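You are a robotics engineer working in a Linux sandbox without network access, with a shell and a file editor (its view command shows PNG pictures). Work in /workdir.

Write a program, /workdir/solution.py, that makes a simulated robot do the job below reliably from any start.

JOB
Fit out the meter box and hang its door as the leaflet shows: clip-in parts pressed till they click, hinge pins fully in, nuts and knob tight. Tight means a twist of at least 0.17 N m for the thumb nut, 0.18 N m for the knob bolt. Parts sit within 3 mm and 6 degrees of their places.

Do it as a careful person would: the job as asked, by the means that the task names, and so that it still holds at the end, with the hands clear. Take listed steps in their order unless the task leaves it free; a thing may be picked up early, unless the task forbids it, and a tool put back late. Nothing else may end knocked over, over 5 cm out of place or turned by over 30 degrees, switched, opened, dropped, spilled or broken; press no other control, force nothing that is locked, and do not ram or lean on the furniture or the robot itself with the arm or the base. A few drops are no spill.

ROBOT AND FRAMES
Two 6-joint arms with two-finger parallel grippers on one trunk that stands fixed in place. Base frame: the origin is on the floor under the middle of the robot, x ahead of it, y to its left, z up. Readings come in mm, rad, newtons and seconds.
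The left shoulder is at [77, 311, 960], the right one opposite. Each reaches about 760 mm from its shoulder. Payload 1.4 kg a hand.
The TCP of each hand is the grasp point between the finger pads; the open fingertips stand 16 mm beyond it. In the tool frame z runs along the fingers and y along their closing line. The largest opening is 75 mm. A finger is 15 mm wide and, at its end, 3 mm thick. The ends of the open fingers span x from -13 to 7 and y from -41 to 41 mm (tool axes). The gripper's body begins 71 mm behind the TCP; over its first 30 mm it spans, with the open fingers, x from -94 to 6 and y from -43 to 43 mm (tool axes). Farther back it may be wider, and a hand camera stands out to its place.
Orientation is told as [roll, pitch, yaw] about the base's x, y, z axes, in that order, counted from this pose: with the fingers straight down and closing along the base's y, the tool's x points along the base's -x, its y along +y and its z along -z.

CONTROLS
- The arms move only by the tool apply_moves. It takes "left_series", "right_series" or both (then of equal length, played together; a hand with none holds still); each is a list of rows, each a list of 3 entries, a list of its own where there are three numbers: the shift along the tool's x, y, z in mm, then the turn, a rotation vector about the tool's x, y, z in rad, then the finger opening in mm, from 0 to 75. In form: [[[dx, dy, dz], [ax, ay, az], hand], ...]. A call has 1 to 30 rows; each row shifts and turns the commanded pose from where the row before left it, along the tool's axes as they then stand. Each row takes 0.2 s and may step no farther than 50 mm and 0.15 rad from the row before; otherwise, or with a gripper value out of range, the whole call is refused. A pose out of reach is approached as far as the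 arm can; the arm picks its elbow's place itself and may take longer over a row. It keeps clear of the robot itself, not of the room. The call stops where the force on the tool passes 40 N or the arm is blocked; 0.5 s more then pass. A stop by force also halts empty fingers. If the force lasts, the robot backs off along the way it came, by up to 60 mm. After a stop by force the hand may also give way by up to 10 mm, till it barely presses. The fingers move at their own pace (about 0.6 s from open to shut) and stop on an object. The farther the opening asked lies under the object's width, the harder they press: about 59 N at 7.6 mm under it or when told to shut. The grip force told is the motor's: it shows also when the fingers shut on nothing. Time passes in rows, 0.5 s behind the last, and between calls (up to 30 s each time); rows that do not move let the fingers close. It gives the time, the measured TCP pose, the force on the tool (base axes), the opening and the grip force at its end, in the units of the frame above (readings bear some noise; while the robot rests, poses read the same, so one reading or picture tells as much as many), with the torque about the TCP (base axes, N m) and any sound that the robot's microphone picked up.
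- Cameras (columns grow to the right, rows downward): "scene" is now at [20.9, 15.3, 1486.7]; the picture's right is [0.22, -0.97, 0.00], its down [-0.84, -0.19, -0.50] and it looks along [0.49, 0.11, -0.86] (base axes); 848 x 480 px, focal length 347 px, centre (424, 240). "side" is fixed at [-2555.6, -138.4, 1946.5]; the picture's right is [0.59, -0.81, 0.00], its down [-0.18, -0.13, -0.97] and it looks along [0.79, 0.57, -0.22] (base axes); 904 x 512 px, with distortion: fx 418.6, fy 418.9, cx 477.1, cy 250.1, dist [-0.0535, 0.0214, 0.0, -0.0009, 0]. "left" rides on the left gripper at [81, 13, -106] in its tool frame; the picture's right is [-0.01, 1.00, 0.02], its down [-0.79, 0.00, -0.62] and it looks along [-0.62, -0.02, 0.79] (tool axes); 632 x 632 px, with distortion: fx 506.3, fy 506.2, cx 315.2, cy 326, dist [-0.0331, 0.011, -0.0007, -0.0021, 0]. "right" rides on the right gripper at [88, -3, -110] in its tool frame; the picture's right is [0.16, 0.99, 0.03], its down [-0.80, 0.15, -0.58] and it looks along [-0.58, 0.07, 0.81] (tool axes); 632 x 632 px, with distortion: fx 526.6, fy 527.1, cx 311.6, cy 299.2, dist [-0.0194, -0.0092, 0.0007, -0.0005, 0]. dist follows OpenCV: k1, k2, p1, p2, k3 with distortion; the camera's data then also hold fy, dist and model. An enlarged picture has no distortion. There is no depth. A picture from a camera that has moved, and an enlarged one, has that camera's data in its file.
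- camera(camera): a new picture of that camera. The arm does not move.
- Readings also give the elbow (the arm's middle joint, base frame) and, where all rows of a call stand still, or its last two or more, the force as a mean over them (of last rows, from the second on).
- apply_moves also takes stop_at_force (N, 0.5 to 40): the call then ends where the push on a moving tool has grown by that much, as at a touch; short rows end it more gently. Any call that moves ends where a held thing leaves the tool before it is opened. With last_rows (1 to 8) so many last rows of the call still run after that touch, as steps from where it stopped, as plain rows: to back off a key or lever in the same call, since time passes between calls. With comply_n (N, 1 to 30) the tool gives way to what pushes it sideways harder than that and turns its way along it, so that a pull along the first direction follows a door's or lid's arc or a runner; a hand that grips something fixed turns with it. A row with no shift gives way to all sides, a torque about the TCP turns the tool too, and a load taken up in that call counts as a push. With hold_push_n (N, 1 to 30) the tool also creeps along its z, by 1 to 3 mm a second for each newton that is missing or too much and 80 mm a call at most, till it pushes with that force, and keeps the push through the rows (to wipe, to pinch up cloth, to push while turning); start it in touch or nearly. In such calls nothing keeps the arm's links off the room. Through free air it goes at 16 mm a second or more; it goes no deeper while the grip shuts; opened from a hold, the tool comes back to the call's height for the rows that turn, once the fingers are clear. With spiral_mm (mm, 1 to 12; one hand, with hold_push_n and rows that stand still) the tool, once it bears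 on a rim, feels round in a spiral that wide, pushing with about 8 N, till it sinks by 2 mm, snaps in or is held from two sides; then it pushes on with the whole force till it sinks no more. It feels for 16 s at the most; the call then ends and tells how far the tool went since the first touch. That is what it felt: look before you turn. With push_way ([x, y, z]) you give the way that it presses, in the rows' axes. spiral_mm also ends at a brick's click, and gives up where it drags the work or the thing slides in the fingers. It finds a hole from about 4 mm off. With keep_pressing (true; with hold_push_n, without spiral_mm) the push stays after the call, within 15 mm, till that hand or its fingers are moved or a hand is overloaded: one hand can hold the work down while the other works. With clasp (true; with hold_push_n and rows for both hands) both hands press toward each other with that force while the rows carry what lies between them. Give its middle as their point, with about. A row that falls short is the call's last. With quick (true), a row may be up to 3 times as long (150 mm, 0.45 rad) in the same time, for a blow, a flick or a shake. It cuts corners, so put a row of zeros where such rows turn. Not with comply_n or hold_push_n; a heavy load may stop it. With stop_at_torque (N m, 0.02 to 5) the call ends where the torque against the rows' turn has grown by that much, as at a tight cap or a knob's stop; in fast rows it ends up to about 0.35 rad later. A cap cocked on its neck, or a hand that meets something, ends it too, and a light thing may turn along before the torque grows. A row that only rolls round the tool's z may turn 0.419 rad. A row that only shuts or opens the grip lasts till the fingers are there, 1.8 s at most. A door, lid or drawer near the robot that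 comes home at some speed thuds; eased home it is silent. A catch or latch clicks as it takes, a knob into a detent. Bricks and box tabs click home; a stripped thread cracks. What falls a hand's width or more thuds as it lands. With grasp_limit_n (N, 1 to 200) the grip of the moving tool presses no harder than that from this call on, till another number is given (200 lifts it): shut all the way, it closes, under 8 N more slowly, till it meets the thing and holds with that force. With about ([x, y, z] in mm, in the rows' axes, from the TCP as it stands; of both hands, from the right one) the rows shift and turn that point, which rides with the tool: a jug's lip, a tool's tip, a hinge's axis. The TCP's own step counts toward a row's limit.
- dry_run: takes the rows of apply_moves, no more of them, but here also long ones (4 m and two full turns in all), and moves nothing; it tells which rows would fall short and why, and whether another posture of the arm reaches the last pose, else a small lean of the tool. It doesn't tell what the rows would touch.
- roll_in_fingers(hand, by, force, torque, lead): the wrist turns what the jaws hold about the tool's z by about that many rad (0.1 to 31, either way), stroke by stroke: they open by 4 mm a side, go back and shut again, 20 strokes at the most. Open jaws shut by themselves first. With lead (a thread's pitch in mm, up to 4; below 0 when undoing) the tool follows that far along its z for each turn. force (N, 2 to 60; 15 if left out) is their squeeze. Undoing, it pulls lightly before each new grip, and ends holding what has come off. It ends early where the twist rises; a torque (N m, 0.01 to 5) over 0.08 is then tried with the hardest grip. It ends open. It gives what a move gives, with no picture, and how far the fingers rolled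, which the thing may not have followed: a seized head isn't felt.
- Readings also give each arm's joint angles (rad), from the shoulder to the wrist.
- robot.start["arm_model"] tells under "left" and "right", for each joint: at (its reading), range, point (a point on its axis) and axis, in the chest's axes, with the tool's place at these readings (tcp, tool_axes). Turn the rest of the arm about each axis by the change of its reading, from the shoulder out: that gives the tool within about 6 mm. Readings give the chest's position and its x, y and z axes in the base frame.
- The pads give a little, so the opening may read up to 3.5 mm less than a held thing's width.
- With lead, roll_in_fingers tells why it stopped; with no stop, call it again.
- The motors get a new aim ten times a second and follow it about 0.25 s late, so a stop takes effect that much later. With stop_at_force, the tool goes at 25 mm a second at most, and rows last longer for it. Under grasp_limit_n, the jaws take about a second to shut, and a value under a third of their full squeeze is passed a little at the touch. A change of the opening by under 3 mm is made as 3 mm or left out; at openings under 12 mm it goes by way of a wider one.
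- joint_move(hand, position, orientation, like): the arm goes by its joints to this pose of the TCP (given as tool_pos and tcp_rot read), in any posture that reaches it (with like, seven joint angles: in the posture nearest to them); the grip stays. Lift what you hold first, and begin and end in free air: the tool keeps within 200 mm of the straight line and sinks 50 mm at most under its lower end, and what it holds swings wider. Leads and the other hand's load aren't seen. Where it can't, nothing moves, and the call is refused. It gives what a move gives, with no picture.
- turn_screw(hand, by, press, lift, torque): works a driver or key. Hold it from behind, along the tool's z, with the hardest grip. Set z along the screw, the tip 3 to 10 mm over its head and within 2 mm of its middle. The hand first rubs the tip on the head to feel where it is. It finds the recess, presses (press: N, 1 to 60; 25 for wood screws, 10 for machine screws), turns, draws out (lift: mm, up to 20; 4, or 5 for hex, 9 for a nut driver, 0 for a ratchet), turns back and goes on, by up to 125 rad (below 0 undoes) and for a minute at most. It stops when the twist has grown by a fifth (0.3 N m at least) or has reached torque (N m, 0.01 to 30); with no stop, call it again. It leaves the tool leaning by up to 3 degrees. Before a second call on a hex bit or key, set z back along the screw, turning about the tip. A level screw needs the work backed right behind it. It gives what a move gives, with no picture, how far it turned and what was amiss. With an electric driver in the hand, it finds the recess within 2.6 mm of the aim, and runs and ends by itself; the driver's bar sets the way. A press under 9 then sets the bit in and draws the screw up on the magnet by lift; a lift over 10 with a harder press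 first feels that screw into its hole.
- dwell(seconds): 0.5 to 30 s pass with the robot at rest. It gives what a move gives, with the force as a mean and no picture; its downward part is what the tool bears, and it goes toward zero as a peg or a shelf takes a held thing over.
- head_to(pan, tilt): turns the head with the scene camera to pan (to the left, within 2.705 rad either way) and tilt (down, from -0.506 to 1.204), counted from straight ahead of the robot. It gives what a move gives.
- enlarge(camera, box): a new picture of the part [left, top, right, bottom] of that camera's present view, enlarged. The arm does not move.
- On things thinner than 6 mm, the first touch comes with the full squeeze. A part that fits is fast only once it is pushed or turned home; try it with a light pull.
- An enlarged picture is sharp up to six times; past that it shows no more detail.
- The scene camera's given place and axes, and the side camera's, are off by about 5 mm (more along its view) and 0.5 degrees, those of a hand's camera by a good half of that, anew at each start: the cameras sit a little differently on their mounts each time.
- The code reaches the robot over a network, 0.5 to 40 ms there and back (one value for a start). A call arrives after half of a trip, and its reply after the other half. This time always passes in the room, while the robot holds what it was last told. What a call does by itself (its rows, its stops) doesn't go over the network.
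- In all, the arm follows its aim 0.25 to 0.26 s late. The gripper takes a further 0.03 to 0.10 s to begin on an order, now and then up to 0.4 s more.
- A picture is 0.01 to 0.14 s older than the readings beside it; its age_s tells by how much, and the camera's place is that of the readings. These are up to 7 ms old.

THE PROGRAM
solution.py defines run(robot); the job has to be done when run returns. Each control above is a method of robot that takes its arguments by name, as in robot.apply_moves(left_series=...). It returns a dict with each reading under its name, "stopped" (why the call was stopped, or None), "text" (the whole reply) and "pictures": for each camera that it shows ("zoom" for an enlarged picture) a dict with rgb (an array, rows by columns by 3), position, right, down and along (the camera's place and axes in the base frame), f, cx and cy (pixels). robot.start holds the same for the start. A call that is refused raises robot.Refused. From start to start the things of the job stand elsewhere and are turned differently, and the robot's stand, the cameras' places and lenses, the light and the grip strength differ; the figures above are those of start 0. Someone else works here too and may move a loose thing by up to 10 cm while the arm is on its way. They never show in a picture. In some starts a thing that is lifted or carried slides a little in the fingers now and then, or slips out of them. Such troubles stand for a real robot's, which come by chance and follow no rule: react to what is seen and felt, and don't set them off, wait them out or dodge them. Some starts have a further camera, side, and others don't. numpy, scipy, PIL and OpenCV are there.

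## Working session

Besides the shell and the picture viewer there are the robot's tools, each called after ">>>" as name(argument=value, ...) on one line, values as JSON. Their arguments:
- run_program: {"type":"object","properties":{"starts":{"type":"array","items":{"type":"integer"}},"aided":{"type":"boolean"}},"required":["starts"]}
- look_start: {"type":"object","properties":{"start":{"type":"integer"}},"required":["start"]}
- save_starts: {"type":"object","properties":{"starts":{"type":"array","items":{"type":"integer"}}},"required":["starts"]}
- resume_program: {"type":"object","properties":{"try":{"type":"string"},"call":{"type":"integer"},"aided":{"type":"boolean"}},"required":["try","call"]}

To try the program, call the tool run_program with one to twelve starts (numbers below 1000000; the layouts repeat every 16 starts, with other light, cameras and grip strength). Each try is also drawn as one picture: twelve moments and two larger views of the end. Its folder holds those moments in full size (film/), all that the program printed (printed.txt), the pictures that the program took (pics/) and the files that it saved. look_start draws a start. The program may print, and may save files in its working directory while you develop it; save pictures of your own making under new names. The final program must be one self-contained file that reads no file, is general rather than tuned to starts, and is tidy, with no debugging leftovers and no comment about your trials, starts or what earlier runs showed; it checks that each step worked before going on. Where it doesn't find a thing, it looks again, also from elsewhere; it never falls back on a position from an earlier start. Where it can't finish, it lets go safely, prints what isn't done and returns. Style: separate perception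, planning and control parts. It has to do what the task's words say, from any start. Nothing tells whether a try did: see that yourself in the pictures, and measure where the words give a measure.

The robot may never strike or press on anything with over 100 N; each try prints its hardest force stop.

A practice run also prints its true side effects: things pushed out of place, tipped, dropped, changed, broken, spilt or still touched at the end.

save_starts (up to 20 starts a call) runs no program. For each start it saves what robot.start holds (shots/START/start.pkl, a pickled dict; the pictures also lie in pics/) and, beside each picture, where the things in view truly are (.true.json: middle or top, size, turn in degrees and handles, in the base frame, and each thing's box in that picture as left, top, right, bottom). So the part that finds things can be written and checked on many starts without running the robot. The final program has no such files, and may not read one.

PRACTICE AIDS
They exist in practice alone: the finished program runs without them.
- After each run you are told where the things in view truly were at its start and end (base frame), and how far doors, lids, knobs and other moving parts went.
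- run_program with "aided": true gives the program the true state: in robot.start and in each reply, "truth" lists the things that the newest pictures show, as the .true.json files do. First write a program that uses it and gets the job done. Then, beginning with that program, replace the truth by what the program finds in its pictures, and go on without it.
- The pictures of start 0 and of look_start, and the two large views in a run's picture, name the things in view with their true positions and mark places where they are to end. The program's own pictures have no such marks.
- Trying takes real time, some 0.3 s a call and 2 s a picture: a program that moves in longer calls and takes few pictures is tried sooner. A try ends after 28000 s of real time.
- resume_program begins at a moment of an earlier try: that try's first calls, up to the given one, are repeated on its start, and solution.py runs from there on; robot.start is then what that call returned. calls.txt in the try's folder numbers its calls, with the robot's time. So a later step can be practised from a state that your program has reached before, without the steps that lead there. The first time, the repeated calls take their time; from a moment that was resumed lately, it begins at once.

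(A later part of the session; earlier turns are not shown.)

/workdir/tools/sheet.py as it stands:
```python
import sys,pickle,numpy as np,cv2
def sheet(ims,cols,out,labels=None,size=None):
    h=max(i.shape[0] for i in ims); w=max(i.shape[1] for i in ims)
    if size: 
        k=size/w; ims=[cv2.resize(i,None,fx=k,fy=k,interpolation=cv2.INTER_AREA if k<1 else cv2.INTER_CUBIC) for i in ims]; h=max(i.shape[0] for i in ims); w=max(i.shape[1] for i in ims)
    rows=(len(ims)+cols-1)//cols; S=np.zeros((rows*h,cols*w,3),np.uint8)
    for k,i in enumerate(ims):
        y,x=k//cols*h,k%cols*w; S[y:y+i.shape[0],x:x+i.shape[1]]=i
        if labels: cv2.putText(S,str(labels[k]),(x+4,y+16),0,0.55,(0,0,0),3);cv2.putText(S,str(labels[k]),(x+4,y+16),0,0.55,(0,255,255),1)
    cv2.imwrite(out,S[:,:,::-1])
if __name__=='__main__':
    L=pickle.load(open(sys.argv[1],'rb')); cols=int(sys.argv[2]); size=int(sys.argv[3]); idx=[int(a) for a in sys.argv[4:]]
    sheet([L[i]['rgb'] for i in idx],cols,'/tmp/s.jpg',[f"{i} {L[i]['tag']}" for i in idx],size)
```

```bash
cd /workdir && for s in 0 1 2 14; do echo == $s; grep "push\|TROUBLE\|heard\|CHECKP\|pick " runs/030_start$s/log.txt | cut -c1-120 | awk '{ if ($3=="push") {printf "%s:%s ", $4, $0 ~ /x/ ? "" : substr($0, index($0,"push")+8)} else print "\n" $0 }' | sed 's/  */ /g' | grep -v '^$' | head -60 | cut -c1-420; done
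```

```text
== 0
[64 121s] pick earth grommet left 19.9 reads 18.0 lean 7 grip 59.0
[80 145s] pick thumb nut left 21.3 reads 19.5 lean 22 grip 58.7
[113 203s] CHECKPOINT pulled
[121 221s] pick cable grommet left 24.3 reads 23.2 lean 9 grip 58.8
10:[-0. 0.2 -0.5] [-3.2, 1.1, 10.6] 16:[ 0.2 -0.8 -0.7] [2.4, -1.3, 15.0] 
[138 242s] NOTE heard: snap
22:[ 0.6 -0.6 -2.7] [-0.1, -2.1, 18.9] 
[142 247s] CHECKPOINT 0 cable grommet
[151 263s] pick cable grommet left 24.3 reads 23.0 lean 8 grip 59.2
10:[ 0.2 1. -0.6] [-2.1, 0.8, 11.2] 16:[-0.9 0. -1. ] [-2.7, 1.3, 13.2] 22:[-0.5 1.1 -3.5] [-2.1, 1.2, 22.3] 28:[-1.8 2.2 -5.2] [1.8, -2.3, 24.6] 34:[-3.2 2.7 -9.2] [-1.2, -0.2, 28.4] 40:[ -3.9 3.7 -12.3] [1.4, -3.0, 34.9] 
[165 287s] TROUBLE the cable grommet does not click
[203 340s] pick cable grommet left 24.3 reads 23.2 lean 9 grip 58.9
10:[ 0.1 0.6 -0. ] [3.1, -0.4, 14.3] 16:[ 0.3 1.6 -1.2] [1.5, -0.7, 18.1] 22:[-0.1 1.5 -1.8] [-1.4, 1.1, 19.5] 28:[-1.3 3.5 -5.3] [0.0, -0.8, 28.5] 34:[ -3.7 3.7 -10.1] [-2.9, 1.6, 30.2] 
[216 362s] TROUBLE the move was stopped: stopped in row 3 (left hand): the force on the tool passed its limit at 40 N (t
 self.follow(self.line(goal, *push, **options))
[257 419s] pick cable grommet left 24.3 reads 23.5 lean 9 grip 59.0
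10:[ 0.8 0.7 -0.1] [1.8, -0.7, 13.0] 16:[ 1.4 1.5 -0. ] [4.1, -2.4, 14.1] 22:[ 0.8 2. -2.5] [-1.0, -0.5, 22.2] 28:[-1.1 3.3 -6.6] [-1.8, -0.1, 27.4] 34:[ -2. 4.5 -10.1] [-0.7, -0.3, 28.2] 40:[ -3.8 2.9 -11.4] [1.0, -0.2, 34.0] 
[271 442s] TROUBLE the cable grommet does not click
[312 502s] pick cable grommet left 24.3 reads 23.5 lean 8 grip 58.6
10:[0.2 0.9 0.3] [-0.8, 0.4, 14.0] 16:[-0.3 0.8 -0.8] [-2.7, 0.7, 18.5] 22:[-0.7 0.5 -1.1] [-0.2, 0.6, 19.4] 28:[-2. 2.6 -5. ] [1.2, -1.5, 29.4] 34:[ -3.8 3.7 -10.7] [3.9, -2.7, 34.5] 40:[ -3.6 3.9 -11. ] [0.8, -2.3, 34.7] 
[326 525s] TROUBLE the cable grommet does not click
[366 582s] pick cable grommet left 24.3 reads 23.5 lean 9 grip 59.1
10:[0.1 0.9 0.3] [-2.0, 1.0, 11.1] 16:[ 0.1 1.5 -0.3] [-4.7, 1.0, 13.9] 22:[-1.2 2.3 -3.5] [-0.2, -0.9, 24.1] 28:[-0.3 2.1 -2.9] [-2.8, -0.3, 24.5] 34:[ -3.3 3.9 -10.8] [-2.9, 0.1, 32.1] 40:[ -3.4 4.2 -11.2] [2.1, -2.9, 36.0] 
[380 606s] TROUBLE the cable grommet does not click
[421 665s] pick cable grommet left 24.3 reads 23.0 lean 9 grip 58.6
10:[-0.8 0.1 0.2] [-2.6, 3.3, 11.8] 16:[-0.2 1.4 -0.6] [-3.2, 0.2, 14.1] 22:[-1.1 2.1 -2.8] [0.4, -0.4, 23.1] 28:[-2.9 3. -6.4] [-0.5, -0.5, 28.8] 34:[-3.6 4.1 -9.5] [-3.5, 0.5, 27.4] 40:[ -3.9 4.5 -11.1] [-3.5, -0.3, 33.0] 
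[439 692s] TROUBLE the cable grommet does not click
[480 752s] pick cable grommet left 24.3 reads 23.2 lean 8 grip 59.2
10:[0.6 0.5 1.6] [-3.4, 2.0, 10.4] 16:[0.2 0.6 0. ] [1.2, -0.5, 21.2] 22:[ 0.2 1.1 -0.4] [-2.3, -0.1, 21.2] 28:[-1.8 2.3 -5.3] [-1.4, 0.0, 29.3] 34:[-2.8 3.6 -8. ] [1.4, -3.6, 27.8] 40:[ -3.6 4. -11. ] [0.9, -2.3, 38.8] 
[494 775s] TROUBLE the cable grommet does not click
[535 834s] pick cable grommet left 24.3 reads 23.8 lean 9 grip 59.1
== 1
[59 114s] pick cable grommet right 24.0 reads 22.7 lean 8 grip 51.1
[82 159s] pick earth grommet left 19.6 reads 17.6 lean 30 grip 50.7
[100 187s] pick thumb nut right 21.0 reads 19.2 lean 22 grip 51.2
[142 254s] CHECKPOINT pulled
[150 272s] pick cable grommet right 24.0 reads 22.8 lean 9 grip 51.1
[153 282s] TROUBLE a pose is out of reach
 self.follow(self.line(goal, *push, **options))
 start, end = start or Waypoint(self.target, self.torques), self.waypoint(goal, *push)
[186 331s] pick cable grommet right 24.0 reads 22.6 lean 8 grip 50.9
10:[-1.1 -0.1 1.5] [3.7, 2.5, 8.5] 16:[-1.7 -0.9 -0.6] [-1.4, -0.8, 16.4] 22:[-1.6 -1.6 -0.9] [1.2, 1.4, 19.7] 28:[-4.5 -3.5 -6.1] [-0.2, 0.7, 28.5] 34:[-5.1 -4.3 -8.6] [-0.7, 2.3, 29.4] 40:[-5.9 -5. -9.7] [-0.5, 2.3, 35.1] 
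[200 355s] TROUBLE the cable grommet does not click
[229 385s] pick cable grommet right 24.0 reads 22.9 lean 8 grip 51.1
[236 395s] NOTE heard: snap
10:[-1. -1.1 -0.6] [1.5, 1.0, 12.8] 
[240 400s] CHECKPOINT 0 cable grommet
[248 415s] pick cable grommet right 24.0 reads 22.6 lean 2 grip 50.9
10:[ 0.1 -0.7 0.8] [-1.7, -1.1, 10.6] 16:[ 0.1 -0.8 0.3] [-1.2, -1.4, 18.3] 22:[ 0.1 -1. 0.2] [1.8, 0.9, 21.6] 28:[-1.3 -1.5 -1.9] [-2.1, -1.1, 29.3] 34:[-2.8 -1.8 -2.5] [0.4, 0.3, 30.5] 40:[-4.2 -2.6 -5.9] [-0.4, 0.9, 34.0] 
[261 430s] TROUBLE the cable grommet does not click
[290 461s] pick cable grommet right 24.0 reads 22.8 lean 1 grip 50.9
10:[ 0.1 -0.5 0.3] [-2.7, -0.1, 11.4] 16:[-0. -0.6 -0.2] [-0.7, 0.3, 17.4] 22:[ 0.2 -1. -0.3] [1.6, 0.5, 21.7] 28:[-0.8 -1.4 -1.8] [0.1, 0.1, 28.9] 34:[-2.9 -1.9 -3.5] [0.8, 0.7, 30.6] 40:[-4.3 -2.3 -6.4] [-1.3, 0.7, 33.7] 
[311 485s] TROUBLE the cable grommet does not click
[344 522s] pick cable grommet right 24.0 reads 22.9 lean 1 grip 51.3
10:[ 0.6 -1.2 0.8] [-0.7, -0.6, 11.9] 16:[ 0.3 -1.6 0.1] [0.2, -1.1, 18.0] 22:[ 0.1 -1.6 -0.3] [-1.0, -1.3, 22.9] 28:[-1.5 -2.4 -2.3] [-1.5, -2.0, 28.7] 34:[-3.3 -3. -3.9] [0.6, -1.4, 29.4] 40:[-4.2 -3.6 -6.3] [-0.8, -1.6, 38.6] 
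[361 542s] TROUBLE the cable grommet does not click
[392 573s] pick cable grommet right 24.0 reads 22.9 lean 1 grip 51.6
10:[ 0. -0.2 0.4] [-1.8, -0.1, 12.1] 16:[-0.2 -0.7 -0.1] [0.3, 0.4, 18.5] 22:[-0.3 -0.8 -0.3] [-1.3, -0.2, 23.0] 28:[-2.1 -2.2 -1.5] [1.6, 1.9, 25.7] 34:[-4.5 -2.8 -5.9] [-1.1, 1.7, 31.4] 40:[-4.7 -2.7 -6.1] [0.8, 0.8, 35.4] 
[405 590s] TROUBLE the cable grommet does not click
[437 624s] pick cable grommet right 24.0 reads 22.7 lean 1 grip 51.0
10:[ 0.3 -0.1 2.6] [-3.1, 0.5, 11.7] 16:[ 0.2 -0.4 2. ] [-1.7, 0.6, 18.0] 22:[-0.8 -1.1 1.2] [0.7, 0.8, 25.4] 28:[-2.5 -1.8 -0.7] [-0.2, 1.1, 30.3] 34:[-2.9 -2.3 -1.6] [-0.3, 1.8, 32.0] 
[449 639s] TROUBLE the move was stopped: stopped in row 3 (right hand): the force on the tool passed its limit at 41 N (
 self.follow(self.line(goal, *push, **options))
[479 668s] pick cable grommet right 24.0 reads 22.7 lean 1 grip 51.1
10:[ 0.2 -0.3 1.4] [-3.1, 0.4, 11.2] 16:[ 0.2 -0.8 0.8] [-0.3, 0.6, 17.3] 22:[ 0.1 -0.9 0.6] [2.7, 2.5, 21.7] 28:[-3.1 -2.1 -3.7] [-1.3, 0.6, 30.2] 34:[-1.8 -1.9 -2.3] [-1.1, 1.1, 29.1] 40:[-4.4 -3. -5.3] [2.6, 2.0, 37.1] 
[496 690s] TROUBLE the cable grommet does not click
[527 722s] pick cable grommet right 24.0 reads 22.7 lean 1 grip 51.2
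10:[ 0.3 -0.7 1.5] [-2.2, -0.4, 11.2] 16:[ 0.2 -1.3 1.2] [1.7, 1.2, 18.9] 22:[-0.6 -1.5 0.3] [0.3, 0.3, 25.2] 28:[-3.1 -2.9 -2.8] [-0.2, -0.1, 29.9] 34:[-2. -2.5 -1.2] [0.1, 0.4, 30.6] 
[543 740s] TROUBLE the move was stopped: stopped in row 3 (right hand): the force on the tool passed its limit at 40 N (
 self.follow(self.line(goal, *push, **options))
[574 770s] pick cable grommet right 24.0 reads 22.7 lean 0 grip 51.0
10:[-0.3 -0.3 1.4] [-3.1, -0.1, 11.0] 16:[-0.6 -0.8 0.9] [-1.7, -0.1, 18.3] 22:[-1.6 -1.5 -0.3] [1.9, 0.9, 26.4] 28:[-1.8 -1.3 -2.1] [-2.0, 0.7, 30.4] 34:[-3.3 -2.2 -2.3] [-0.6, 2.6, 31.4] 40:[-4.6 -2.7 -5.5] [-0.9, 1.6, 35.2] 
== 2
[59 124s] pick cable grommet left 24.7 reads 24.3 lean 30 grip 54.1
[62 131s] TROUBLE a pose is out of reach
 start, end = start or Waypoint(self.target, self.torques), self.waypoint(goal, *push)
[87 164s] TROUBLE the cable grommet is no longer where it was
[112 188s] pick cable grommet left 24.7 reads 24.0 lean 31 grip 54.0
[132 222s] pick cable grommet left 24.7 reads 23.7 lean 38 grip 54.2
[134 229s] TROUBLE the cable grommet has slipped in the fingers
[164 261s] pick earth grommet left 20.2 reads 18.6 lean 7 grip 54.1
[180 288s] pick thumb nut left 21.6 reads 20.2 lean 22 grip 53.9
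[212 343s] CHECKPOINT pulled
[220 358s] pick cable grommet left 24.7 reads 24.0 lean 9 grip 54.2
10:[-0.5 -1.1 -1.3] [-1.5, 0.9, 10.7] 
[228 370s] NOTE heard: snap
16:[-0. -1.7 -2.1] [-0.1, -1.6, 12.7] 
[232 376s] CHECKPOINT 0 cable grommet
[241 392s] pick cable grommet left 24.7 reads 23.7 lean 7 grip 54.2
10:[0.6 0.8 0.5] [1.9, 0.2, 11.0] 16:[-0.2 1. -0.9] [0.1, 0.4, 13.0] 22:[-0.5 1. -3.7] [-0.4, 0.2, 21.7] 28:[-2. 1.2 -5.1] [-0.1, 0.5, 24.1] 34:[-3.2 1.1 -7.1] [0.4, -1.8, 27.8] 40:[ -5.3 2.3 -13.2] [-2.5, -0.8, 31.4] 
[255 416s] TROUBLE the cable grommet does not click
[290 461s] pick cable grommet left 24.7 reads 23.7 lean 1 grip 53.5
10:[0.9 0.5 0.1] [-2.1, 0.5, 11.7] 16:[ 1. 0.4 -0.2] [1.7, -2.5, 14.1] 22:[ 0.5 0.7 -1.8] [-0.8, -1.4, 18.1] 28:[-1.8 1.2 -5.6] [0.3, -0.4, 26.5] 34:[-1.7 1.5 -5.8] [1.1, -2.5, 28.2] 40:[ -3.9 2.1 -11.7] [-0.9, -1.1, 32.0] 
[308 487s] TROUBLE the cable grommet does not click
[345 536s] pick cable grommet left 24.7 reads 23.4 lean 1 grip 53.9
10:[-0.3 0.4 -0.6] [-2.1, 0.4, 10.0] 16:[-0.7 0.7 -1. ] [-2.8, 2.7, 12.6] 22:[-0.8 0.2 -4.4] [-1.2, 0.8, 20.9] 28:[-2.2 1.1 -5.8] [1.2, -1.3, 24.1] 34:[-2.6 1.3 -7.3] [0.2, -1.3, 28.7] 40:[ -4.7 2.1 -13.2] [0.8, -2.2, 31.5] 
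[359 558s] TROUBLE the cable grommet does not click
[397 610s] pick cable grommet left 24.7 reads 23.7 lean 1 grip 54.2
10:[-0.7 0.2 -0.3] [-3.5, 2.0, 10.8] 16:[-0.3 -0.2 -2.7] [2.5, -2.1, 18.6] 22:[-0.6 0.1 -2.9] [0.7, -2.4, 17.2] 28:[-1. 0.1 -4.3] [-0.7, -1.7, 22.7] 34:[-2.5 0.9 -7.2] [1.8, -2.7, 28.2] 40:[ -4.8 1.8 -13.1] [-3.1, -1.0, 31.8] 
[411 632s] TROUBLE the cable grommet does not click
[451 688s] pick cable grommet left 24.7 reads 24.0 lean 1 grip 53.8
10:[-0.4 0.4 -0.7] [-2.4, 0.7, 11.7] 16:[-0.3 0.6 -1. ] [1.8, -0.7, 14.2] 
[461 705s] NOTE heard: snap
22:[-1. 0.3 -4.9] [0.9, -2.7, 21.0] 
[465 710s] CHECKPOINT 1 cable grommet
[471 721s] pick earth grommet left 20.2 reads 18.2 lean 2 grip 53.6
[478 730s] NOTE heard: snap
10:[-0.2 0.4 -0.4] [-1.5, 1.7, 11.6] 
[482 735s] CHECKPOINT 2 earth grommet
[493 755s] pick fuse board right 4.7 reads 3.8 lean 28 grip 54.1
[511 787s] pick fuse board left 4.7 reads 3.8 lean 22 grip 54.4
[527 803s] CHECKPOINT 3 fuse board
[535 818s] pick thumb nut left 21.6 reads 20.8 lean 7 grip 53.9
[544 830s] CHECKPOINT 4 thumb nut
[715 1168s] CHECKPOINT 4 tight
[722 1179s] pick thumb nut left 21.6 reads 20.2 lean 21 grip 53.8
[731 1192s] CHECKPOINT 5 thumb nut
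[758 1238s] CHECKPOINT 5 tight
[773 1266s] pick fuse carrier right 10.6 reads 12.5 lean 4 grip 54.5
[796 1311s] pick fuse carrier left 10.6 reads 11.8 lean 31 grip 54.4
10:[-2.6 1.6 2.1] [2.3, -1.5, 11.3] 
[808 1326s] NOTE heard: snap
16:[-3.4 0.6 -4.7] [-1.1, 0.2, 16.9] 
[812 1332s] CHECKPOINT 6 fuse carrier
[823 1351s] pick fuse carrier right 40.3 reads 39.7 lean 1 grip 54.3
[839 1378s] pick fuse carrier right 28.8 reads 27.8 lean 30 grip 54.0
10:[ 1.2 -0.9 -0.6] [-3.4, -1.4, 11.2] 
[850 1394s] NOTE heard: snap
16:[-0.1 -1.6 -5.2] [5.6, 1.6, 14.0] 
[854 1400s] CHECKPOINT 7 fuse carrier
[864 1419s] pick fuse carrier right 28.8 reads 27.8 lean 0 grip 53.6
[884 1460s] TROUBLE the fingers shut to 39.0 mm on the 28.8 mm of the fuse carrier
[909 1492s] TROUBLE the fingers shut to 38.7 mm on the 28.8 mm of the fuse carrier
== 14
[61 107s] pick earth grommet left 20.8 reads 19.2 lean 22 grip 54.1
[79 134s] pick thumb nut left 22.3 reads 21.6 lean 29 grip 53.7
[98 164s] pick thumb nut right 22.3 reads 20.4 lean 30 grip 54.3
[143 237s] CHECKPOINT pulled
[154 259s] pick cable grommet left 25.4 reads 24.4 lean 6 grip 54.1
10:[ 0.1 0.3 -0.8] [0.3, -0.9, 10.4] 16:[ 0.2 0.4 -1.3] [2.1, -1.9, 15.4] 22:[-0.6 0.1 -3.6] [-1.7, -1.4, 21.8] 28:[-1.2 -0.3 -5.5] [-2.6, 0.3, 27.4] 34:[-3.1 0.4 -8.2] [-1.9, 0.0, 29.0] 40:[ -4.5 0.7 -13.1] [-3.8, 0.1, 31.1] 
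[171 280s] TROUBLE the cable grommet does not click
[209 325s] TROUBLE the cable grommet sits badly in the fingers
[246 367s] pick cable grommet left 25.4 reads 24.8 lean 8 grip 54.1
10:[-0.4 -0.5 1.6] [0.1, 0.5, 10.0] 16:[-0.5 -0.7 -0.1] [3.8, -2.2, 15.4] 22:[-1.3 -1. -1.6] [-0.4, -0.9, 19.4] 
[259 384s] NOTE heard: snap
28:[-3.2 -0.3 -5.2] [0.8, -2.7, 24.1] 
[263 390s] CHECKPOINT 0 cable grommet
[272 407s] pick cable grommet left 25.4 reads 24.4 lean 22 grip 54.5
[291 446s] pick cable grommet right 25.4 reads 24.4 lean 1 grip 53.8
10:[ 0.1 -0.2 -0.4] [-5.9, -2.1, 11.4] 16:[ 0.2 0.8 -1.3] [3.6, 1.9, 13.9] 22:[-0.1 0.7 -3.5] [-0.5, 0.5, 22.6] 28:[-0. 0.7 -3.6] [-0.9, 0.0, 22.6] 34:[-0.8 0.4 -5.4] [-2.7, 0.1, 28.0] 40:[ -3.2 -0.8 -11.6] [-2.2, 0.2, 32.0] 
[305 466s] TROUBLE the cable grommet does not click
[337 495s] pick cable grommet right 25.4 reads 24.8 lean 1 grip 53.8
[342 503s] NOTE heard: snap
[347 507s] CHECKPOINT 1 cable grommet
[358 528s] pick earth grommet left 20.8 reads 18.8 lean 2 grip 54.1
[377 549s] NOTE heard: snap
10:[-0.5 0.5 -0.8] [2.9, -2.2, 12.6] 
[381 554s] CHECKPOINT 2 earth grommet
[392 575s] pick fuse board right 36.5 reads 35.6 lean 29 grip 54.3
[408 595s] CHECKPOINT 3 fuse board
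[418 615s] pick thumb nut left 22.3 reads 21.6 lean 23 grip 54.1
[428 631s] CHECKPOINT 4 thumb nut
[943 1466s] CHECKPOINT 4 tight
[959 1502s] pick thumb nut right 22.3 reads 21.6 lean 9 grip 54.2
[968 1515s] CHECKPOINT 5 thumb nut
[1182 1883s] CHECKPOINT 5 tight
[1194 1906s] pick fuse carrier right 29.7 reads 28.8 lean 21 grip 54.0
10:[ 1.2 -1.7 -0.4] [-0.7, -1.9, 11.3] 
[1209 1925s] NOTE heard: snap
16:[-0.3 -1. -5.4] [1.4, 1.4, 13.5] 
[1213 1930s] CHECKPOINT 6 fuse carrier
[1224 1952s] pick fuse carrier right 29.7 reads 28.8 lean 31 grip 54.2
10:[ 1. -2.3 -0.8] [0.3, -0.5, 10.7] 
[1235 1970s] NOTE heard: snap
16:[ 0.5 -2. -6.3] [1.9, -1.5, 17.2] 
[1239 1975s] CHECKPOINT 7 fuse carrier
[1250 1997s] pick fuse carrier right 29.7 reads 28.8 lean 1 grip 53.7
[1267 2033s] TROUBLE the fingers shut to 40.8 mm on the 29.7 mm of the fuse carrier
[1289 2041s] TROUBLE no fuse carrier is to be seen
[1307 2041s] TROUBLE no fuse carrier is to be seen
[1325 2041s] TROUBLE no fuse carrier is to be seen
[1343 2041s] TROUBLE no fuse carrier is to be seen
[1361 2041s] TROUBLE no fuse carrier is to be seen
[1379 2041s] TROUBLE no fuse carrier is to be seen
```

```bash
cd /workdir && awk '/CHECKPOINT 4 thumb/,/CHECKPOINT 5 tight/' runs/030_start14/log.txt | grep -v "NOTE" | cut -c1-130 | awk 'NR<25 || NR>255 && NR<330'
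```

```text
[428 631s] CHECKPOINT 4 thumb nut
[430 632s]    sight 0.51 n500 [-0.   1.3 -0.4] [0.2 0.  0.1]
[436 646s]    home [-1.7 -2.8 -1.1]
[438 650s]    twist 0.04 0.02 21.2 22 [ 0.4 -1.4  1.7 -0.9  0.4  0.5]
[441 653s]    sight 0.48 n500 [-0.6  1.6 -0.2] [0.2 0.1 0.2]
[446 663s]    home [ 0.7  0.4 -2.7]
[448 666s]    twist -0.02 0.04 21.6 23 [ 0.4 -1.1  0.9  0.7  0.6  0.2]
[451 670s]    sight 0.47 n500 [-0.8  0.8 -0.4] [0.2 0.1 0.2]
[457 682s]    home [-2.6 -0.1 -6.7]
[459 685s]    twist 0.05 0.04 21.6 22 [ 0.4 -1.6  1.2 -0.1  0.6  0.5]
[462 688s]    sight 0.47 n500 [-0.4  1.2  0. ] [0.1 0.  0.2]
[463 690s]    home [-0.2 -1.6  0.7]
[465 693s]    twist -0.05 0.03 20.8 22 [ 0.4 -0.3  0.6  0.   0.4  0. ]
[468 696s]    sight 0.46 n500 [-0.9  1.7 -0.8] [0.2 0.2 0.2]
[469 698s]    home [-0.4 -0.7 -0.6]
[471 701s]    twist -0.02 0.05 20.4 22 [ 0.4 -1.   1.4 -0.2  0.6  0.2]
[474 704s]    sight 0.45 n500 [-1.1  1.4 -0.7] [0.2 0.2 0.1]
[480 716s]    home [-0.3  0.9 -2.3]
[482 720s]    twist 0.00 0.02 20.4 22 [ 0.3 -1.1  1.1  0.1  0.4  0.4]
[485 723s]    sight 0.45 n500 [-0.4  1.2 -0. ] [0.1 0.  0.3]
[486 724s]    home [-0.1 -0.1  0.5]
[488 728s]    twist 0.02 0.07 20.8 23 [ 0.4 -0.5  0.6  0.3  0.6  0.4]
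[491 731s]    sight 0.45 n500 [-0.6  1.3 -0.2] [0.2 0.1 0.2]
[492 732s]    home [-0.4 -1.3 -1.1]
[1096 1743s]    twist 0.08 0.04 20.4 8 [-0.5  2.1 -1.5  1.1  0.1  1. ]
[1097 1745s]    twist 0.11 0.03 20.4 8 [-0.5  2.3 -1.8  1.4  0.2  1.1]
[1100 1750s]    sight 0.49 n326 [-0.2 -0.6 -0. ] [-0.1  0.1  0. ]
[1103 1756s]    home [ 0.7  0.  -0.8]
[1105 1759s]    twist 0.08 0.07 20.4 7 [-0.4  2.1 -1.3  0.6 -0.1  0.9]
[1106 1762s]    twist 0.09 0.07 20.4 8 [-0.4  1.7 -0.3 -0.  -0.   0.9]
[1109 1766s]    sight 0.46 n332 [-0.5 -0.6  0.1] [-0.1  0.1  0. ]
[1111 1770s]    home [-0.5  0.1 -2. ]
[1113 1774s]    twist 0.13 0.05 21.2 8 [-0.4  2.  -1.4  0.9  0.1  1.3]
[1114 1775s]    twist 0.14 0.09 20.8 8 [-0.5  2.2 -1.7  1.1 -0.1  1.3]
[1115 1776s]    twist 0.14 0.06 20.8 8 [-0.5  1.8 -0.9  0.6  0.1  1.3]
[1116 1778s]    twist 0.24 0.11 21.2 8 [-0.5  2.  -1.3  1.6  0.2  1.8]
[1119 1782s]    sight 0.48 n340 [-0.  -0.8 -0.1] [-0.1  0.   0.1]
[1120 1784s]    home [-0.4 -0.7  1. ]
[1122 1786s]    twist 0.05 0.06 21.2 8 [ 0.4  2.1 -1.1  0.4 -0.6  0.7]
[1123 1788s]    twist 0.08 0.07 21.2 8 [ 0.3  2.5 -1.9  1.   0.1  1. ]
[1124 1789s]    twist 0.05 0.06 21.6 7 [-0.5  2.7 -2.3  1.3 -0.1  0.8]
[1125 1792s]    twist 0.06 0.06 21.2 8 [-0.4  2.5 -1.7  0.8  0.2  0.8]
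[1128 1797s]    sight 0.49 n337 [-0.3 -0.7  0.1] [ 0.   0.1 -0. ]
[1130 1801s]    home [-0.1  0.5 -1.7]
[1132 1804s]    twist 0.02 0.03 21.6 8 [-0.5  2.4 -2.   1.3 -0.   0.7]
[1133 1806s]    twist 0.23 0.08 21.6 8 [-0.5  2.5 -2.2  1.4  0.1  1.8]
[1136 1811s]    sight 0.48 n337 [ 0.  -0.8  0.2] [ 0.  0. -0.]
[1138 1815s]    home [ 1.6 -0.4  0.1]
[1140 1818s]    twist 0.09 0.04 21.2 7 [-0.2  2.2 -1.5  0.9 -0.7  1. ]
[1141 1819s]    twist 0.10 0.02 20.8 7 [ 0.3  2.3 -1.8  0.9 -0.1  1.1]
[1142 1821s]    twist 0.08 0.0 20.8 7 [-0.3  1.8 -0.8  0.2 -0.1  0.9]
[1143 1823s]    twist 0.07 0.05 20.8 8 [-0.3  2.2 -1.6  0.7  0.2  0.8]
[1146 1828s]    sight 0.49 n347 [-0.5 -0.6 -0.2] [-0.   0.1 -0. ]
[1148 1832s]    home [ 1.2  1.4 -0.7]
[1150 1835s]    twist 0.12 0.08 20.4 7 [-0.6  1.7 -0.7  0.4 -0.3  1.1]
[1151 1838s]    twist 0.29 0.18 20.4 8 [-0.5  2.5 -2.2  1.4  0.2  2.2]
[1154 1843s]    sight 0.46 n331 [ 0.  -0.3 -0.2] [-0.1 -0.   0.1]
[1155 1844s]    home [-1.4 -0.8  0.5]
[1157 1846s]    twist 0.01 0.03 20.8 8 [ 0.4  2.3 -1.5  0.9 -0.5  0.6]
[1158 1848s]    twist 0.10 0.04 20.8 7 [ 0.3  2.7 -2.3  1.3  0.   1.1]
[1159 1849s]    twist 0.06 0.03 20.8 8 [-0.4  2.7 -2.3  1.3  0.1  0.9]
[1160 1852s]    twist 0.11 0.06 20.8 8 [-0.4  2.4 -1.8  1.   0.1  1.1]
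[1163 1856s]    sight 0.49 n346 [ 0.2 -0.4  0.2] [ 0.  0. -0.]
[1165 1860s]    home [ 1.   0.6 -1.2]
[1167 1864s]    twist 0.22 0.13 21.2 7 [-0.4  2.6 -2.5  1.3  0.   1.8]
[1168 1865s]    twist 0.43 0.34 21.2 8 [-0.4  2.7 -2.6  1.2  0.2  3. ]
[1170 1867s]    home [ 0.1  0.2 -1.3]
[1172 1870s]    twist 0.45 0.27 21.6 8 [-0.4  2.6 -2.3  1.   0.4  3.1]
[1176 1877s]    home [ 0.7 -0.9 -1.8]
[1178 1879s]    twist 0.38 0.26 21.6 8 [-0.5  2.1 -1.4  1.4  0.3  2.7]
[1182 1883s]    sight 0.51 n500 [ 1.9 -0.2  1.1] [ 0.1 -0.3  0.1]
[1182 1883s]    depth thumb nut True 0.79 n102 [ 0.1 -0.1  0.5] [ 0.1 -0.  -0.9]
[1182 1883s] CHECKPOINT 5 tight
```

```bash
cd /workdir && awk '/CHECKPOINT 4 thumb/,/CHECKPOINT 5 tight/' runs/030_start2/log.txt | grep -v "NOTE" | cut -c1-130 | awk 'NR<12 || NR>70'; cat tools/dbg.py
```

```text
[544 830s] CHECKPOINT 4 thumb nut
[546 837s]    sight 0.52 n500 [ 0.   1.7 -1.1] [0.2 0.1 0.2]
[548 841s]    home [-0.4  0.1 -0.3]
[550 845s]    twist 0.03 0.07 19.8 0 [-0.3 -1.1  1.6 -1.4 -0.4  0.6]
[551 847s]    twist 0.00 0.06 19.5 1 [-0.2 -1.1  1.5 -1.4 -0.2  0.5]
[552 850s]    twist 0.06 0.03 19.5 1 [ 0.5 -0.9  1.3 -1.   0.   0.8]
[555 856s]    sight 0.50 n500 [-0.6  1.9 -0.6] [0.4 0.2 0.2]
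[556 857s]    home [-0.8  0.1  0.6]
[558 861s]    twist 0.03 0.04 19.5 0 [-0.3 -1.2  1.8 -1.7  0.1  0.6]
[559 863s]    twist -0.00 0.05 19.5 0 [-0.2 -1.   1.5 -1.3  0.3  0.4]
[560 866s]    twist 0.01 0.0 19.5 0 [ 0.4 -0.9  1.4 -1.   0.   0.5]
[671 1092s]    twist 0.12 -0.01 20.5 1 [ 0.5 -1.8  2.5 -2.   0.1  1.2]
[674 1098s]    sight 0.48 n500 [ 0.4  1.3 -0.3] [ 0.3 -0.   0.1]
[675 1100s]    home [ 0.6  0.9 -1. ]
[677 1102s]    twist 0.08 0.03 19.5 1 [-0.4  0.2  2.  -1.5 -0.5  0.7]
[678 1104s]    twist 0.03 0.03 19.5 1 [-0.4 -2.   2.9 -2.4 -0.4  0.5]
[679 1105s]    twist 0.09 0.04 19.5 1 [-0.3 -2.1  3.  -2.5 -0.2  1. ]
[680 1108s]    twist 0.02 0.0 19.5 1 [-0.3 -1.5  1.9 -1.6  0.2  0.5]
[681 1110s]    twist 0.04 0.07 19.5 1 [ 0.4 -1.5  2.1 -1.7  0.4  0.7]
[684 1117s]    sight 0.49 n500 [ 0.6  1.6 -0.4] [ 0.3 -0.   0.1]
[685 1118s]    home [-0.9  0.4 -1.1]
[687 1121s]    twist 0.03 0.08 19.8 1 [-0.3 -2.2  3.3 -3.  -0.1  0.6]
[688 1124s]    twist 0.09 0.05 19.5 1 [-0.5 -2.   2.9 -2.6  0.6  1. ]
[689 1126s]    twist 0.13 0.06 19.5 1 [ 0.3 -1.5  2.  -1.4 -0.1  1.2]
[692 1133s]    sight 0.48 n500 [0.8 2.1 0. ] [ 0.3 -0.1  0.2]
[693 1134s]    home [ 0.3  0.4 -1.3]
[695 1136s]    twist 0.31 0.25 20.2 1 [-0.5 -0.1  2.3 -1.8 -0.4  2.1]
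[702 1150s]    home [-1.6  0.4 -2.5]
[704 1153s]    twist 0.51 0.41 20.5 1 [-0.6 -2.2  2.9 -2.7 -0.4  3.3]
[709 1162s]    home [-1.5 -0.2 -1.7]
[711 1165s]    twist 0.33 0.24 20.8 1 [-0.6 -2.2  3.1 -2.4  0.1  2.3]
[715 1168s]    sight 0.49 n451 [ 0.7  1.8 -1.5] [ 0.1  0.  -0. ]
[715 1168s]    depth thumb nut True 0.58 n102 [0.4 0.  0. ] [ 0.   0.  -4.6]
[715 1168s] CHECKPOINT 4 tight
[717 1174s]    sight 0.71 n80 [ 0.2 -3.   2.7] [-0.5 -0.2  0.1]
[717 1174s]    part thumb nut 0.63 n108 [ 0.2 -2.  -0. ] [-0.5  0.3 -1.9]
[719 1176s]    home [-0.2  1.3 -0.9]
[722 1179s]    load 0.66 n84 [-0.3 -0.3  0.5] [ 0.1 -0.1 -0. ] w 20.2
[722 1179s] pick thumb nut left 21.6 reads 20.2 lean 21 grip 53.8
[724 1184s]    sight 0.49 n500 [ 3.2 -1.3  0.6] [-0.7 -0.2  0. ]
[724 1184s]    load 0.59 n83 [-0.1  0.  -0. ] [-0.3 -0.  -0. ] w 20.2
[724 1184s]   off [ 0.6 -2.8 24.8] [-1.6  0.1  0.4] lean 21
[726 1185s]    sight 0.51 n500 [ 2.5 -1.1 -0.4] [-0.6 -0.1  0. ]
[726 1185s]    load 0.59 n83 [-0.  0. -0.] [ 0.   0.1 -0. ] w 20.2
[726 1185s]   off [-0.5 -0.9 12.7] [-1.4  0.6  0.2] lean 21
[728 1187s]    sight 0.52 n500 [ 1.9 -1.1 -0.1] [-0.6 -0.  -0. ]
[728 1187s]    load 0.59 n83 [-0.  -0.   0.1] [-0.4 -0.1  0. ] w 19.8
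[728 1187s]   off [1.1 0.1 5.2] [-0.7 -0.1 -0.1] lean 21
[731 1192s] CHECKPOINT 5 thumb nut
[733 1196s]    sight 0.58 n500 [ 2.8 -0.2  3.1] [-0.3 -0.4  0.1]
[736 1203s]    home [-0.5  0.4 -2.1]
[738 1206s]    twist 0.08 0.0 19.5 25 [ 0.1  3.4 -4.8  6.  -0.7  1.1]
[739 1209s]    twist 0.28 0.03 19.5 26 [-0.2  4.3 -6.5  6.7 -2.1  1.2]
[743 1216s]    home [-0.3 -0.1 -1.7]
[745 1218s]    twist 0.42 0.03 19.8 25 [-0.1  5.4 -8.2  7.3 -1.1  1.2]
[752 1232s]    home [-0.9  1.1 -4. ]
[754 1234s]    twist 0.35 0.08 19.8 24 [-0.7  5.8 -9.1  7.9 -0.4  0.7]
[758 1238s]    sight 0.49 n500 [3.5 1.  2.3] [-0.6 -0.2  0.3]
[758 1238s]    depth thumb nut True 0.55 n111 [ 0.4 -0.2  5.4] [-0.   0.1  5.6]
[758 1238s] CHECKPOINT 5 tight
import sys,glob,cv2,os
from sheet import sheet
# dbg.py RUN COLS SIZE [from to | pattern]
run,cols,size=sys.argv[1],int(sys.argv[2]),int(sys.argv[3]); F=sorted(glob.glob(f'/workdir/runs/{run}/dbg/*.jpg')); a=sys.argv[4:]
if a and ':' in a[0]: lo,hi=map(int,a[0].split(':')); F=[f for f in F if lo<=int(os.path.basename(f)[:4])<=hi]
elif a: F=[f for f in F if any((x.zfill(4) if x.isdigit() else x) in os.path.basename(f) for x in a)]
ims=[cv2.imread(f)[:,:,::-1] for f in F]; ims=[cv2.resize(i,None,fx=size/i.shape[1],fy=size/i.shape[1],interpolation=cv2.INTER_AREA) for i in ims]
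sheet(ims,cols,'/tmp/s.jpg',[os.path.basename(f)[:-4] for f in F]); print(len(F))
```

```bash
cd /workdir && awk '/CHECKPOINT 7 fuse/,0' runs/030_start2/log.txt | grep -v "File \|^ *\^\|^ *~" | cut -c1-150 | head -70; grep NOTE runs/030_start2/log.txt | grep -v heard | cut -c1-250 | head -5; cd tools; python dbg.py 030_start2 3 500 855:912
```

```text
[854 1400s] CHECKPOINT 7 fuse carrier
[856 1407s]    sight 0.53 n14 [ 0.4 -3.6  0.1] [-0.5 -0.1  0.1]
[856 1407s]    part fuse carrier 0.76 n185 [ 0.9  0.6 -2.4] [ 0.4 -0.2  0.1]
[861 1416s]    home [-0.6  0.3 -1.2]
[864 1419s]    load 0.58 n190 [-2. -1. -1.] [ 0.2  0.  -0.2] w 27.8
[864 1419s] pick fuse carrier right 28.8 reads 27.8 lean 0 grip 53.6
[866 1425s]    sight 0.70 n97 [-0.9  1.2 -0.3] [0.1 0.1 0.1]
[866 1425s]    load 0.68 n190 [ 0.1 -0.  -0. ] [-1.3 -0.7 -0.1] w 27.8
[866 1425s]   off [ 3.1  2.  28.6] [ 0.8 -2.3 -0.1] lean 1
[871 1431s]    sight 0.67 n56 [-1.1 -0.5 -0. ] [0.1 0.5 0.2]
[871 1431s]    part fuse carrier 0.76 n170 [ 0.2  0.1 -0. ] [-0.1 -0.4 -0. ]
[875 1439s]    jig 0.58 n1200 [-0.3  0.4  0. ] [0. 0. 0.] [515.01 109.46 764.45  -1.51   0.96]
[878 1450s]    sight 0.66 n107 [-1.5 -4.1  3.2] [-0.8  0.2  0.1]
[878 1450s]    part fuse carrier 0.60 n206 [ 0.9 -1.5  1. ] [0.8 0.4 0.3]
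[883 1459s]    home [ 1.6 -0.8 -0.9]
[884 1460s] TROUBLE the fingers shut to 39.0 mm on the 28.8 mm of the fuse carrier
    return action(*arguments)
    arm, place = self.bring(part, seat @ step.kind.alike)
    arm = self.pick(part, transfer.grasp)
    r=f(s,*a,**k)
    raise Trouble(f"the fingers shut to {arm.width} mm on the {grasp.width:.1f} mm of the {part.kind.name}")

[895 1474s]    jig 0.56 n1200 [-0.  -0.1  0. ] [0. 0. 0.] [514.91 109.31 764.45  -1.51   0.96]
[903 1474s]    confirm [521. 407. 774.] 0.73 n500 [ 0.  -0.8 -0.1] [-0.1  0.1 -0.3]
[903 1474s]    confirm [474. -93. 770.] 0.64 n500 [-0.4 -0.6 -0.1] [-0.1  0.4 -0.3]
[903 1474s]    confirm [322. 294. 759.] 0.82 n323 [-0.2 -0.5 -0. ] [-0.1  0.2 -0.1]
[903 1474s]    confirm [ 448. -298.  762.] 0.70 n259 [-0.2 -0.7 -0.1] [0.1 0.3 0.1]
[903 1474s]    confirm [ 506. -271.  761.] 0.80 n186 [-0.4 -0.7 -0. ] [-0.9  0.2  0. ]
[903 1474s]    confirm [ 393. -214.  762.] 0.68 n244 [-0.5 -0.6 -0. ] [ 0.6  0.5 -0.2]
[903 1474s]    confirm [361. 411. 780.] 0.54 n136 [-0.5 -1.1 -0. ] [-4.2  3.3  0.4]
[903 1474s]    confirm [335. 466. 774.] 0.47 n116 [-0.1 -0.2 -0. ] [-1.8 -0.4 -1.2]
[903 1474s]    confirm [381. 469. 774.] 0.47 n115 [-0.  -0.3 -0. ] [-1.   0.1 -0.8]
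[903 1474s]    find fuse carrier [(0.57, array([392., -86., 760.]))]
[903 1474s] survey missing []
[906 1487s]    sight 0.62 n117 [-0.3 -3.1  3. ] [-0.7  0.1  0.2]
[906 1487s]    part fuse carrier 0.62 n206 [ 0.2 -0.2 -0.5] [-2.7 -1.3  0.2]
[908 1490s]    home [ 1.2 -1.  -0.1]
[909 1492s] TROUBLE the fingers shut to 38.7 mm on the 28.8 mm of the fuse carrier
    return action(*arguments)
    arm, place = self.bring(part, seat @ step.kind.alike)
    arm = self.pick(part, transfer.grasp)
    r=f(s,*a,**k)
    raise Trouble(f"the fingers shut to {arm.width} mm on the {grasp.width:.1f} mm of the {part.kind.name}")

[920 1505s]    jig 0.57 n1200 [-0.  -0.1  0. ] [0. 0. 0.] [514.9  109.3  764.45  -1.51   0.96]
[928 1505s]    confirm [521. 407. 774.] 0.73 n500 [-0.  -0.8 -0.1] [-0.1  0.1 -0.3]
[928 1505s]    confirm [474. -93. 770.] 0.64 n500 [-0.4 -0.6 -0.1] [-0.1  0.3 -0.3]
[928 1505s]    confirm [322. 294. 759.] 0.82 n323 [-0.2 -0.5 -0. ] [-0.1  0.2 -0.1]
[928 1505s]    confirm [ 448. -298.  762.] 0.71 n259 [-0.2 -0.7 -0.1] [0.2 0.3 0.2]
[928 1505s]    confirm [ 506. -271.  761.] 0.81 n186 [-0.4 -0.6 -0. ] [-0.9  0.2  0. ]
[928 1505s]    confirm [ 393. -214.  762.] 0.67 n244 [-0.4 -0.6 -0. ] [ 0.7  0.5 -0.2]
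[928 1505s]    confirm [361. 411. 780.] 0.54 n136 [-0.5 -1.  -0. ] [-3.9  3.5  0.4]
[928 1505s]    confirm [335. 466. 774.] 0.47 n116 [-0.1 -0.2 -0. ] [-2.  -0.4 -1.2]
[928 1505s]    confirm [381. 469. 774.] 0.48 n115 [-0.1 -0.4 -0. ] [-1.2  0.1 -0.9]
[928 1505s]    find fuse carrier [(0.59, array([394., -88., 760.]))]
[928 1505s] survey missing []
[931 1518s]    sight 0.70 n92 [-0.8 -3.6  3. ] [-0.7  0.2  0.1]
[931 1518s]    part fuse carrier 0.62 n206 [ 0.9 -1.6 -0.3] [0.2 0.3 0.4]
[933 1521s]    home [ 0.6 -1.  -1. ]
[934 1523s] TROUBLE the fingers shut to 39.0 mm on the 28.8 mm of the fuse carrier
    return action(*arguments)
    arm, place = self.bring(part, seat @ step.kind.alike)
    arm = self.pick(part, transfer.grasp)
    r=f(s,*a,**k)
    raise Trouble(f"the fingers shut to {arm.width} mm on the {grasp.width:.1f} mm of the {part.kind.name}")

[945 1536s]    jig 0.56 n1200 [-0.  -0.1  0. ] [0. 0. 0.] [514.91 109.3  764.45  -1.51   0.96]
[953 1536s]    confirm [521. 407. 774.] 0.73 n500 [-0.  -0.8 -0.1] [-0.1  0.1 -0.3]
[953 1536s]    confirm [474. -93. 770.] 0.64 n500 [-0.4 -0.6 -0.1] [-0.   0.4 -0.3]
[953 1536s]    confirm [322. 294. 759.] 0.82 n323 [-0.2 -0.5 -0. ] [-0.1  0.2 -0.1]
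7
```

View /tmp/s.jpg

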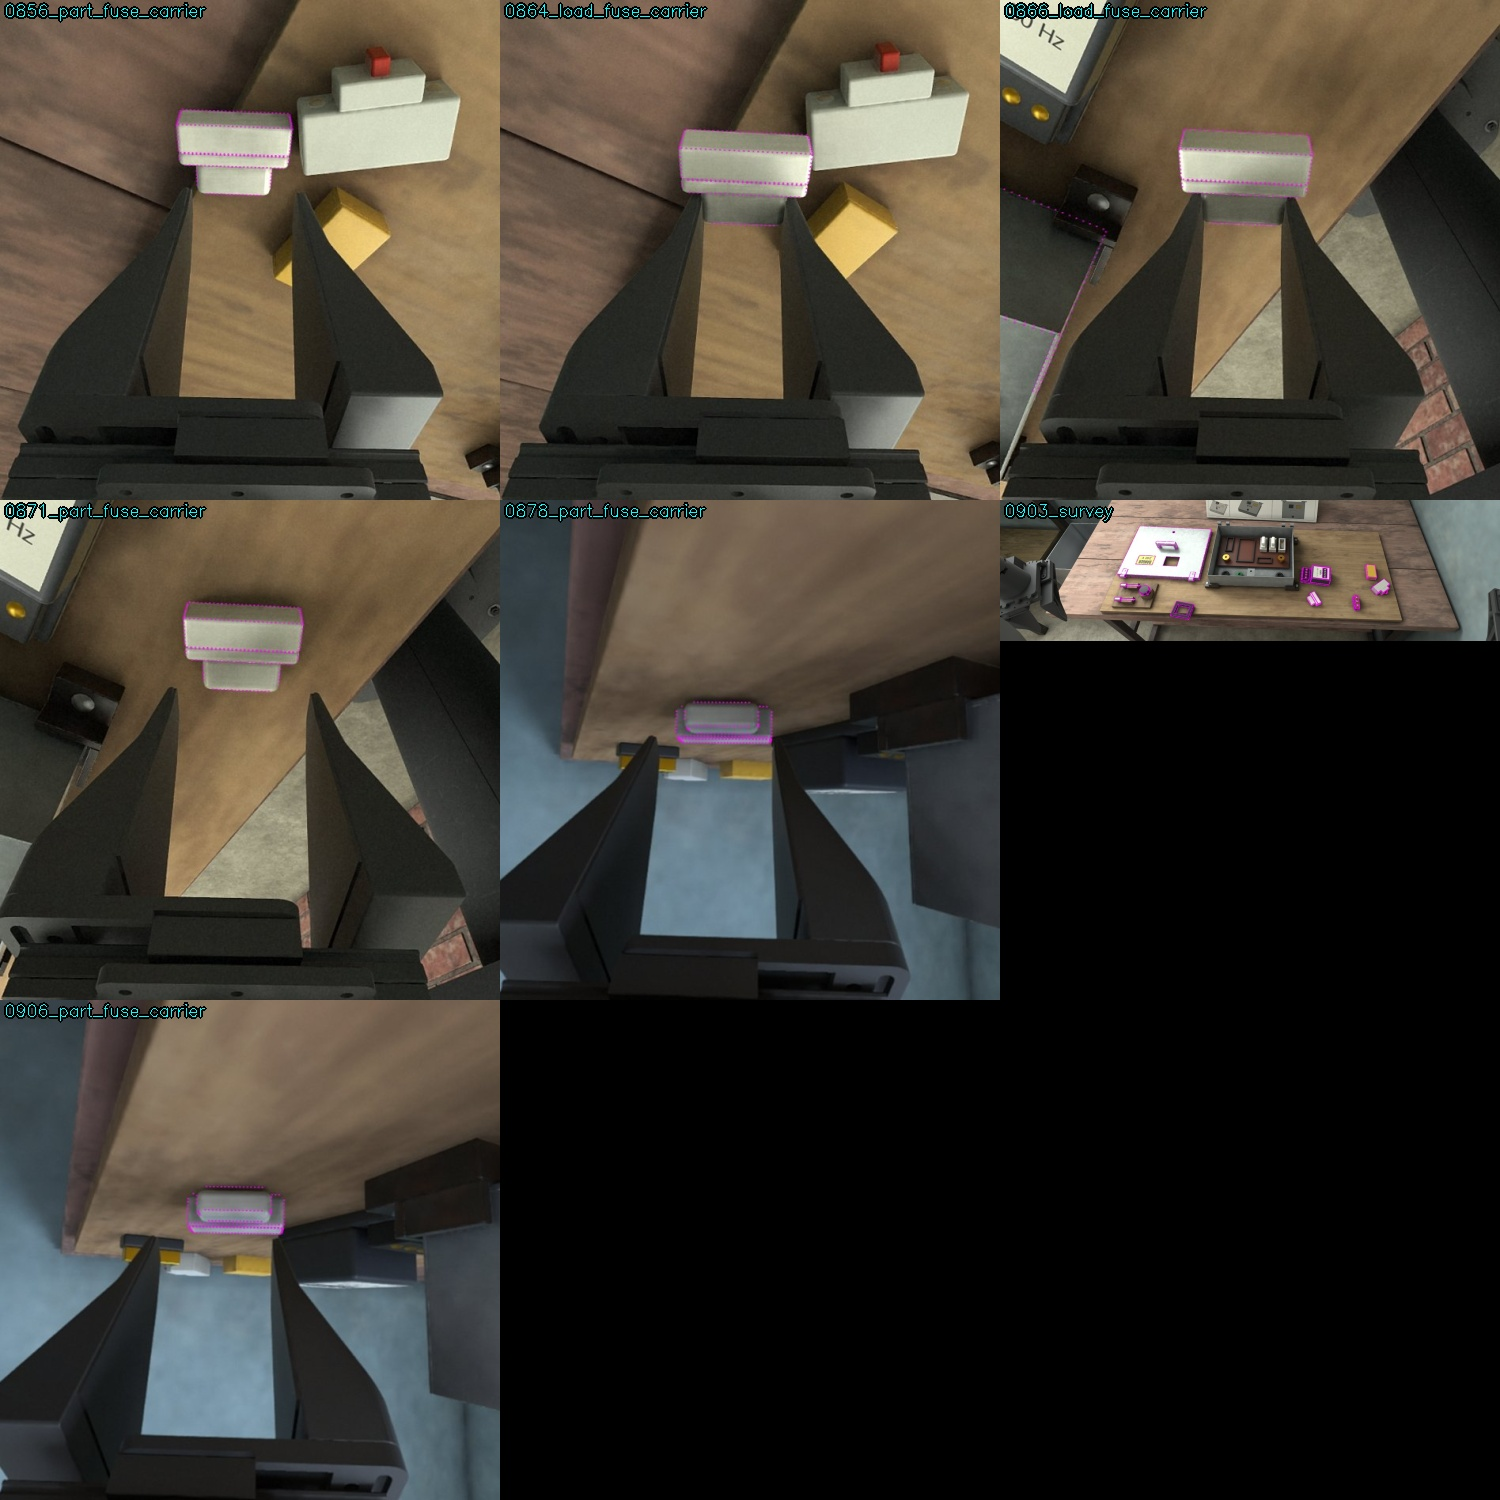

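```bash
cd /workdir && awk '/CHECKPOINT 7 fuse/,0' runs/030_start14/log.txt | grep -v "File \|^ *\^\|^ *~\|confirm" | cut -c1-150 | head -32; cd tools; python dbg.py 030_start14 3 500 1240:1270; cp /tmp/s.jpg /tmp/s1.jpg;  python dbg.py 030_start14 1 1500 1280:1295; ls ../runs/030_start14/ ../runs/030_start14/film
```

```text
[1239 1975s] CHECKPOINT 7 fuse carrier
[1241 1982s]    sight 0.81 n39 [ 0.2 -3.2  0.4] [-0.5 -0.   0.4]
[1241 1982s]    part fuse carrier 0.66 n170 [ 3.4  0.2 -1.4] [ 0.1 -0.4 -0.1]
[1247 1994s]    home [ 1.9 -0.6 -1.8]
[1250 1997s]    load 0.51 n190 [-0.1  0.1 -0.5] [ 0.6 -0.4 -0.6] w 28.8
[1250 1997s] pick fuse carrier right 29.7 reads 28.8 lean 1 grip 53.7
[1252 2003s]    sight 0.84 n26 [-0.9 -1.3  0.4] [-0.3  0.1  0.3]
[1252 2003s]    load 0.62 n190 [-0.2  0.2 -0.2] [ 3.  -1.7 -0. ] w 28.8
[1252 2003s]   off [ 0.5  3.7 28.2] [2.7 3.1 0.6] lean 1
[1257 2009s]    sight 0.77 n21 [-0.9 -1.1  0.5] [-0.2  0.2  0.2]
[1257 2009s]    part fuse carrier 0.70 n170 [0.2 0.1 0.1] [-0.7  0.1 -0. ]
[1260 2019s]    sight 0.36 n97 [-0.2 -0.4 -1.6] [-0.2 -0.   0.2]
[1260 2019s]    part fuse carrier 0.55 n190 [0.9 1.5 0.9] [ 3.4 -1.8  0.2]
[1266 2032s]    home [2.9 0.8 1.7]
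[1267 2033s] TROUBLE the fingers shut to 40.8 mm on the 29.7 mm of the fuse carrier
    return action(*arguments)
    arm, place = self.bring(part, seat @ step.kind.alike)
    arm = self.pick(part, transfer.grasp)
    r=f(s,*a,**k)
    raise Trouble(f"the fingers shut to {arm.width} mm on the {grasp.width:.1f} mm of the {part.kind.name}")

[1277 2041s]    jig 0.56 n1200 [0.1 0.1 0. ] [ 0.  0. -0.] [553.33 -27.81 759.27  -1.63   0.99]
[1289 2041s]    find fuse carrier [(0.18, array([340., 299., 741.]))]
[1289 2041s] survey missing ['fuse carrier']
[1289 2041s] TROUBLE no fuse carrier is to be seen
    return action(*arguments)
    raise Trouble(f"no {step.kind.name} is to be seen")

[1295 2041s]    jig 0.56 n1200 [0.1 0.  0. ] [0. 0. 0.] [553.34 -27.81 759.27  -1.63   0.99]
[1307 2041s]    find fuse carrier [(0.18, array([340., 299., 741.]))]
[1307 2041s] survey missing ['fuse carrier']
[1307 2041s] TROUBLE no fuse carrier is to be seen
5
1
../runs/030_start14/:
calls.txt
dbg
film
film.png
log.txt
pics
printed.txt
solution.py
state1182.pkl
state1213.pkl
state1239.pkl
state143.pkl
state263.pkl
state347.pkl
state381.pkl
state408.pkl
state428.pkl
state943.pkl
state968.pkl

../runs/030_start14/film:
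00_0s.png
01_50s.png
02_114s.png
03_187s.png
04_300s.png
05_464s.png
06_747s.png
07_922s.png
08_1136s.png
09_1399s.png
10_1723s.png
11_2057s.png
```

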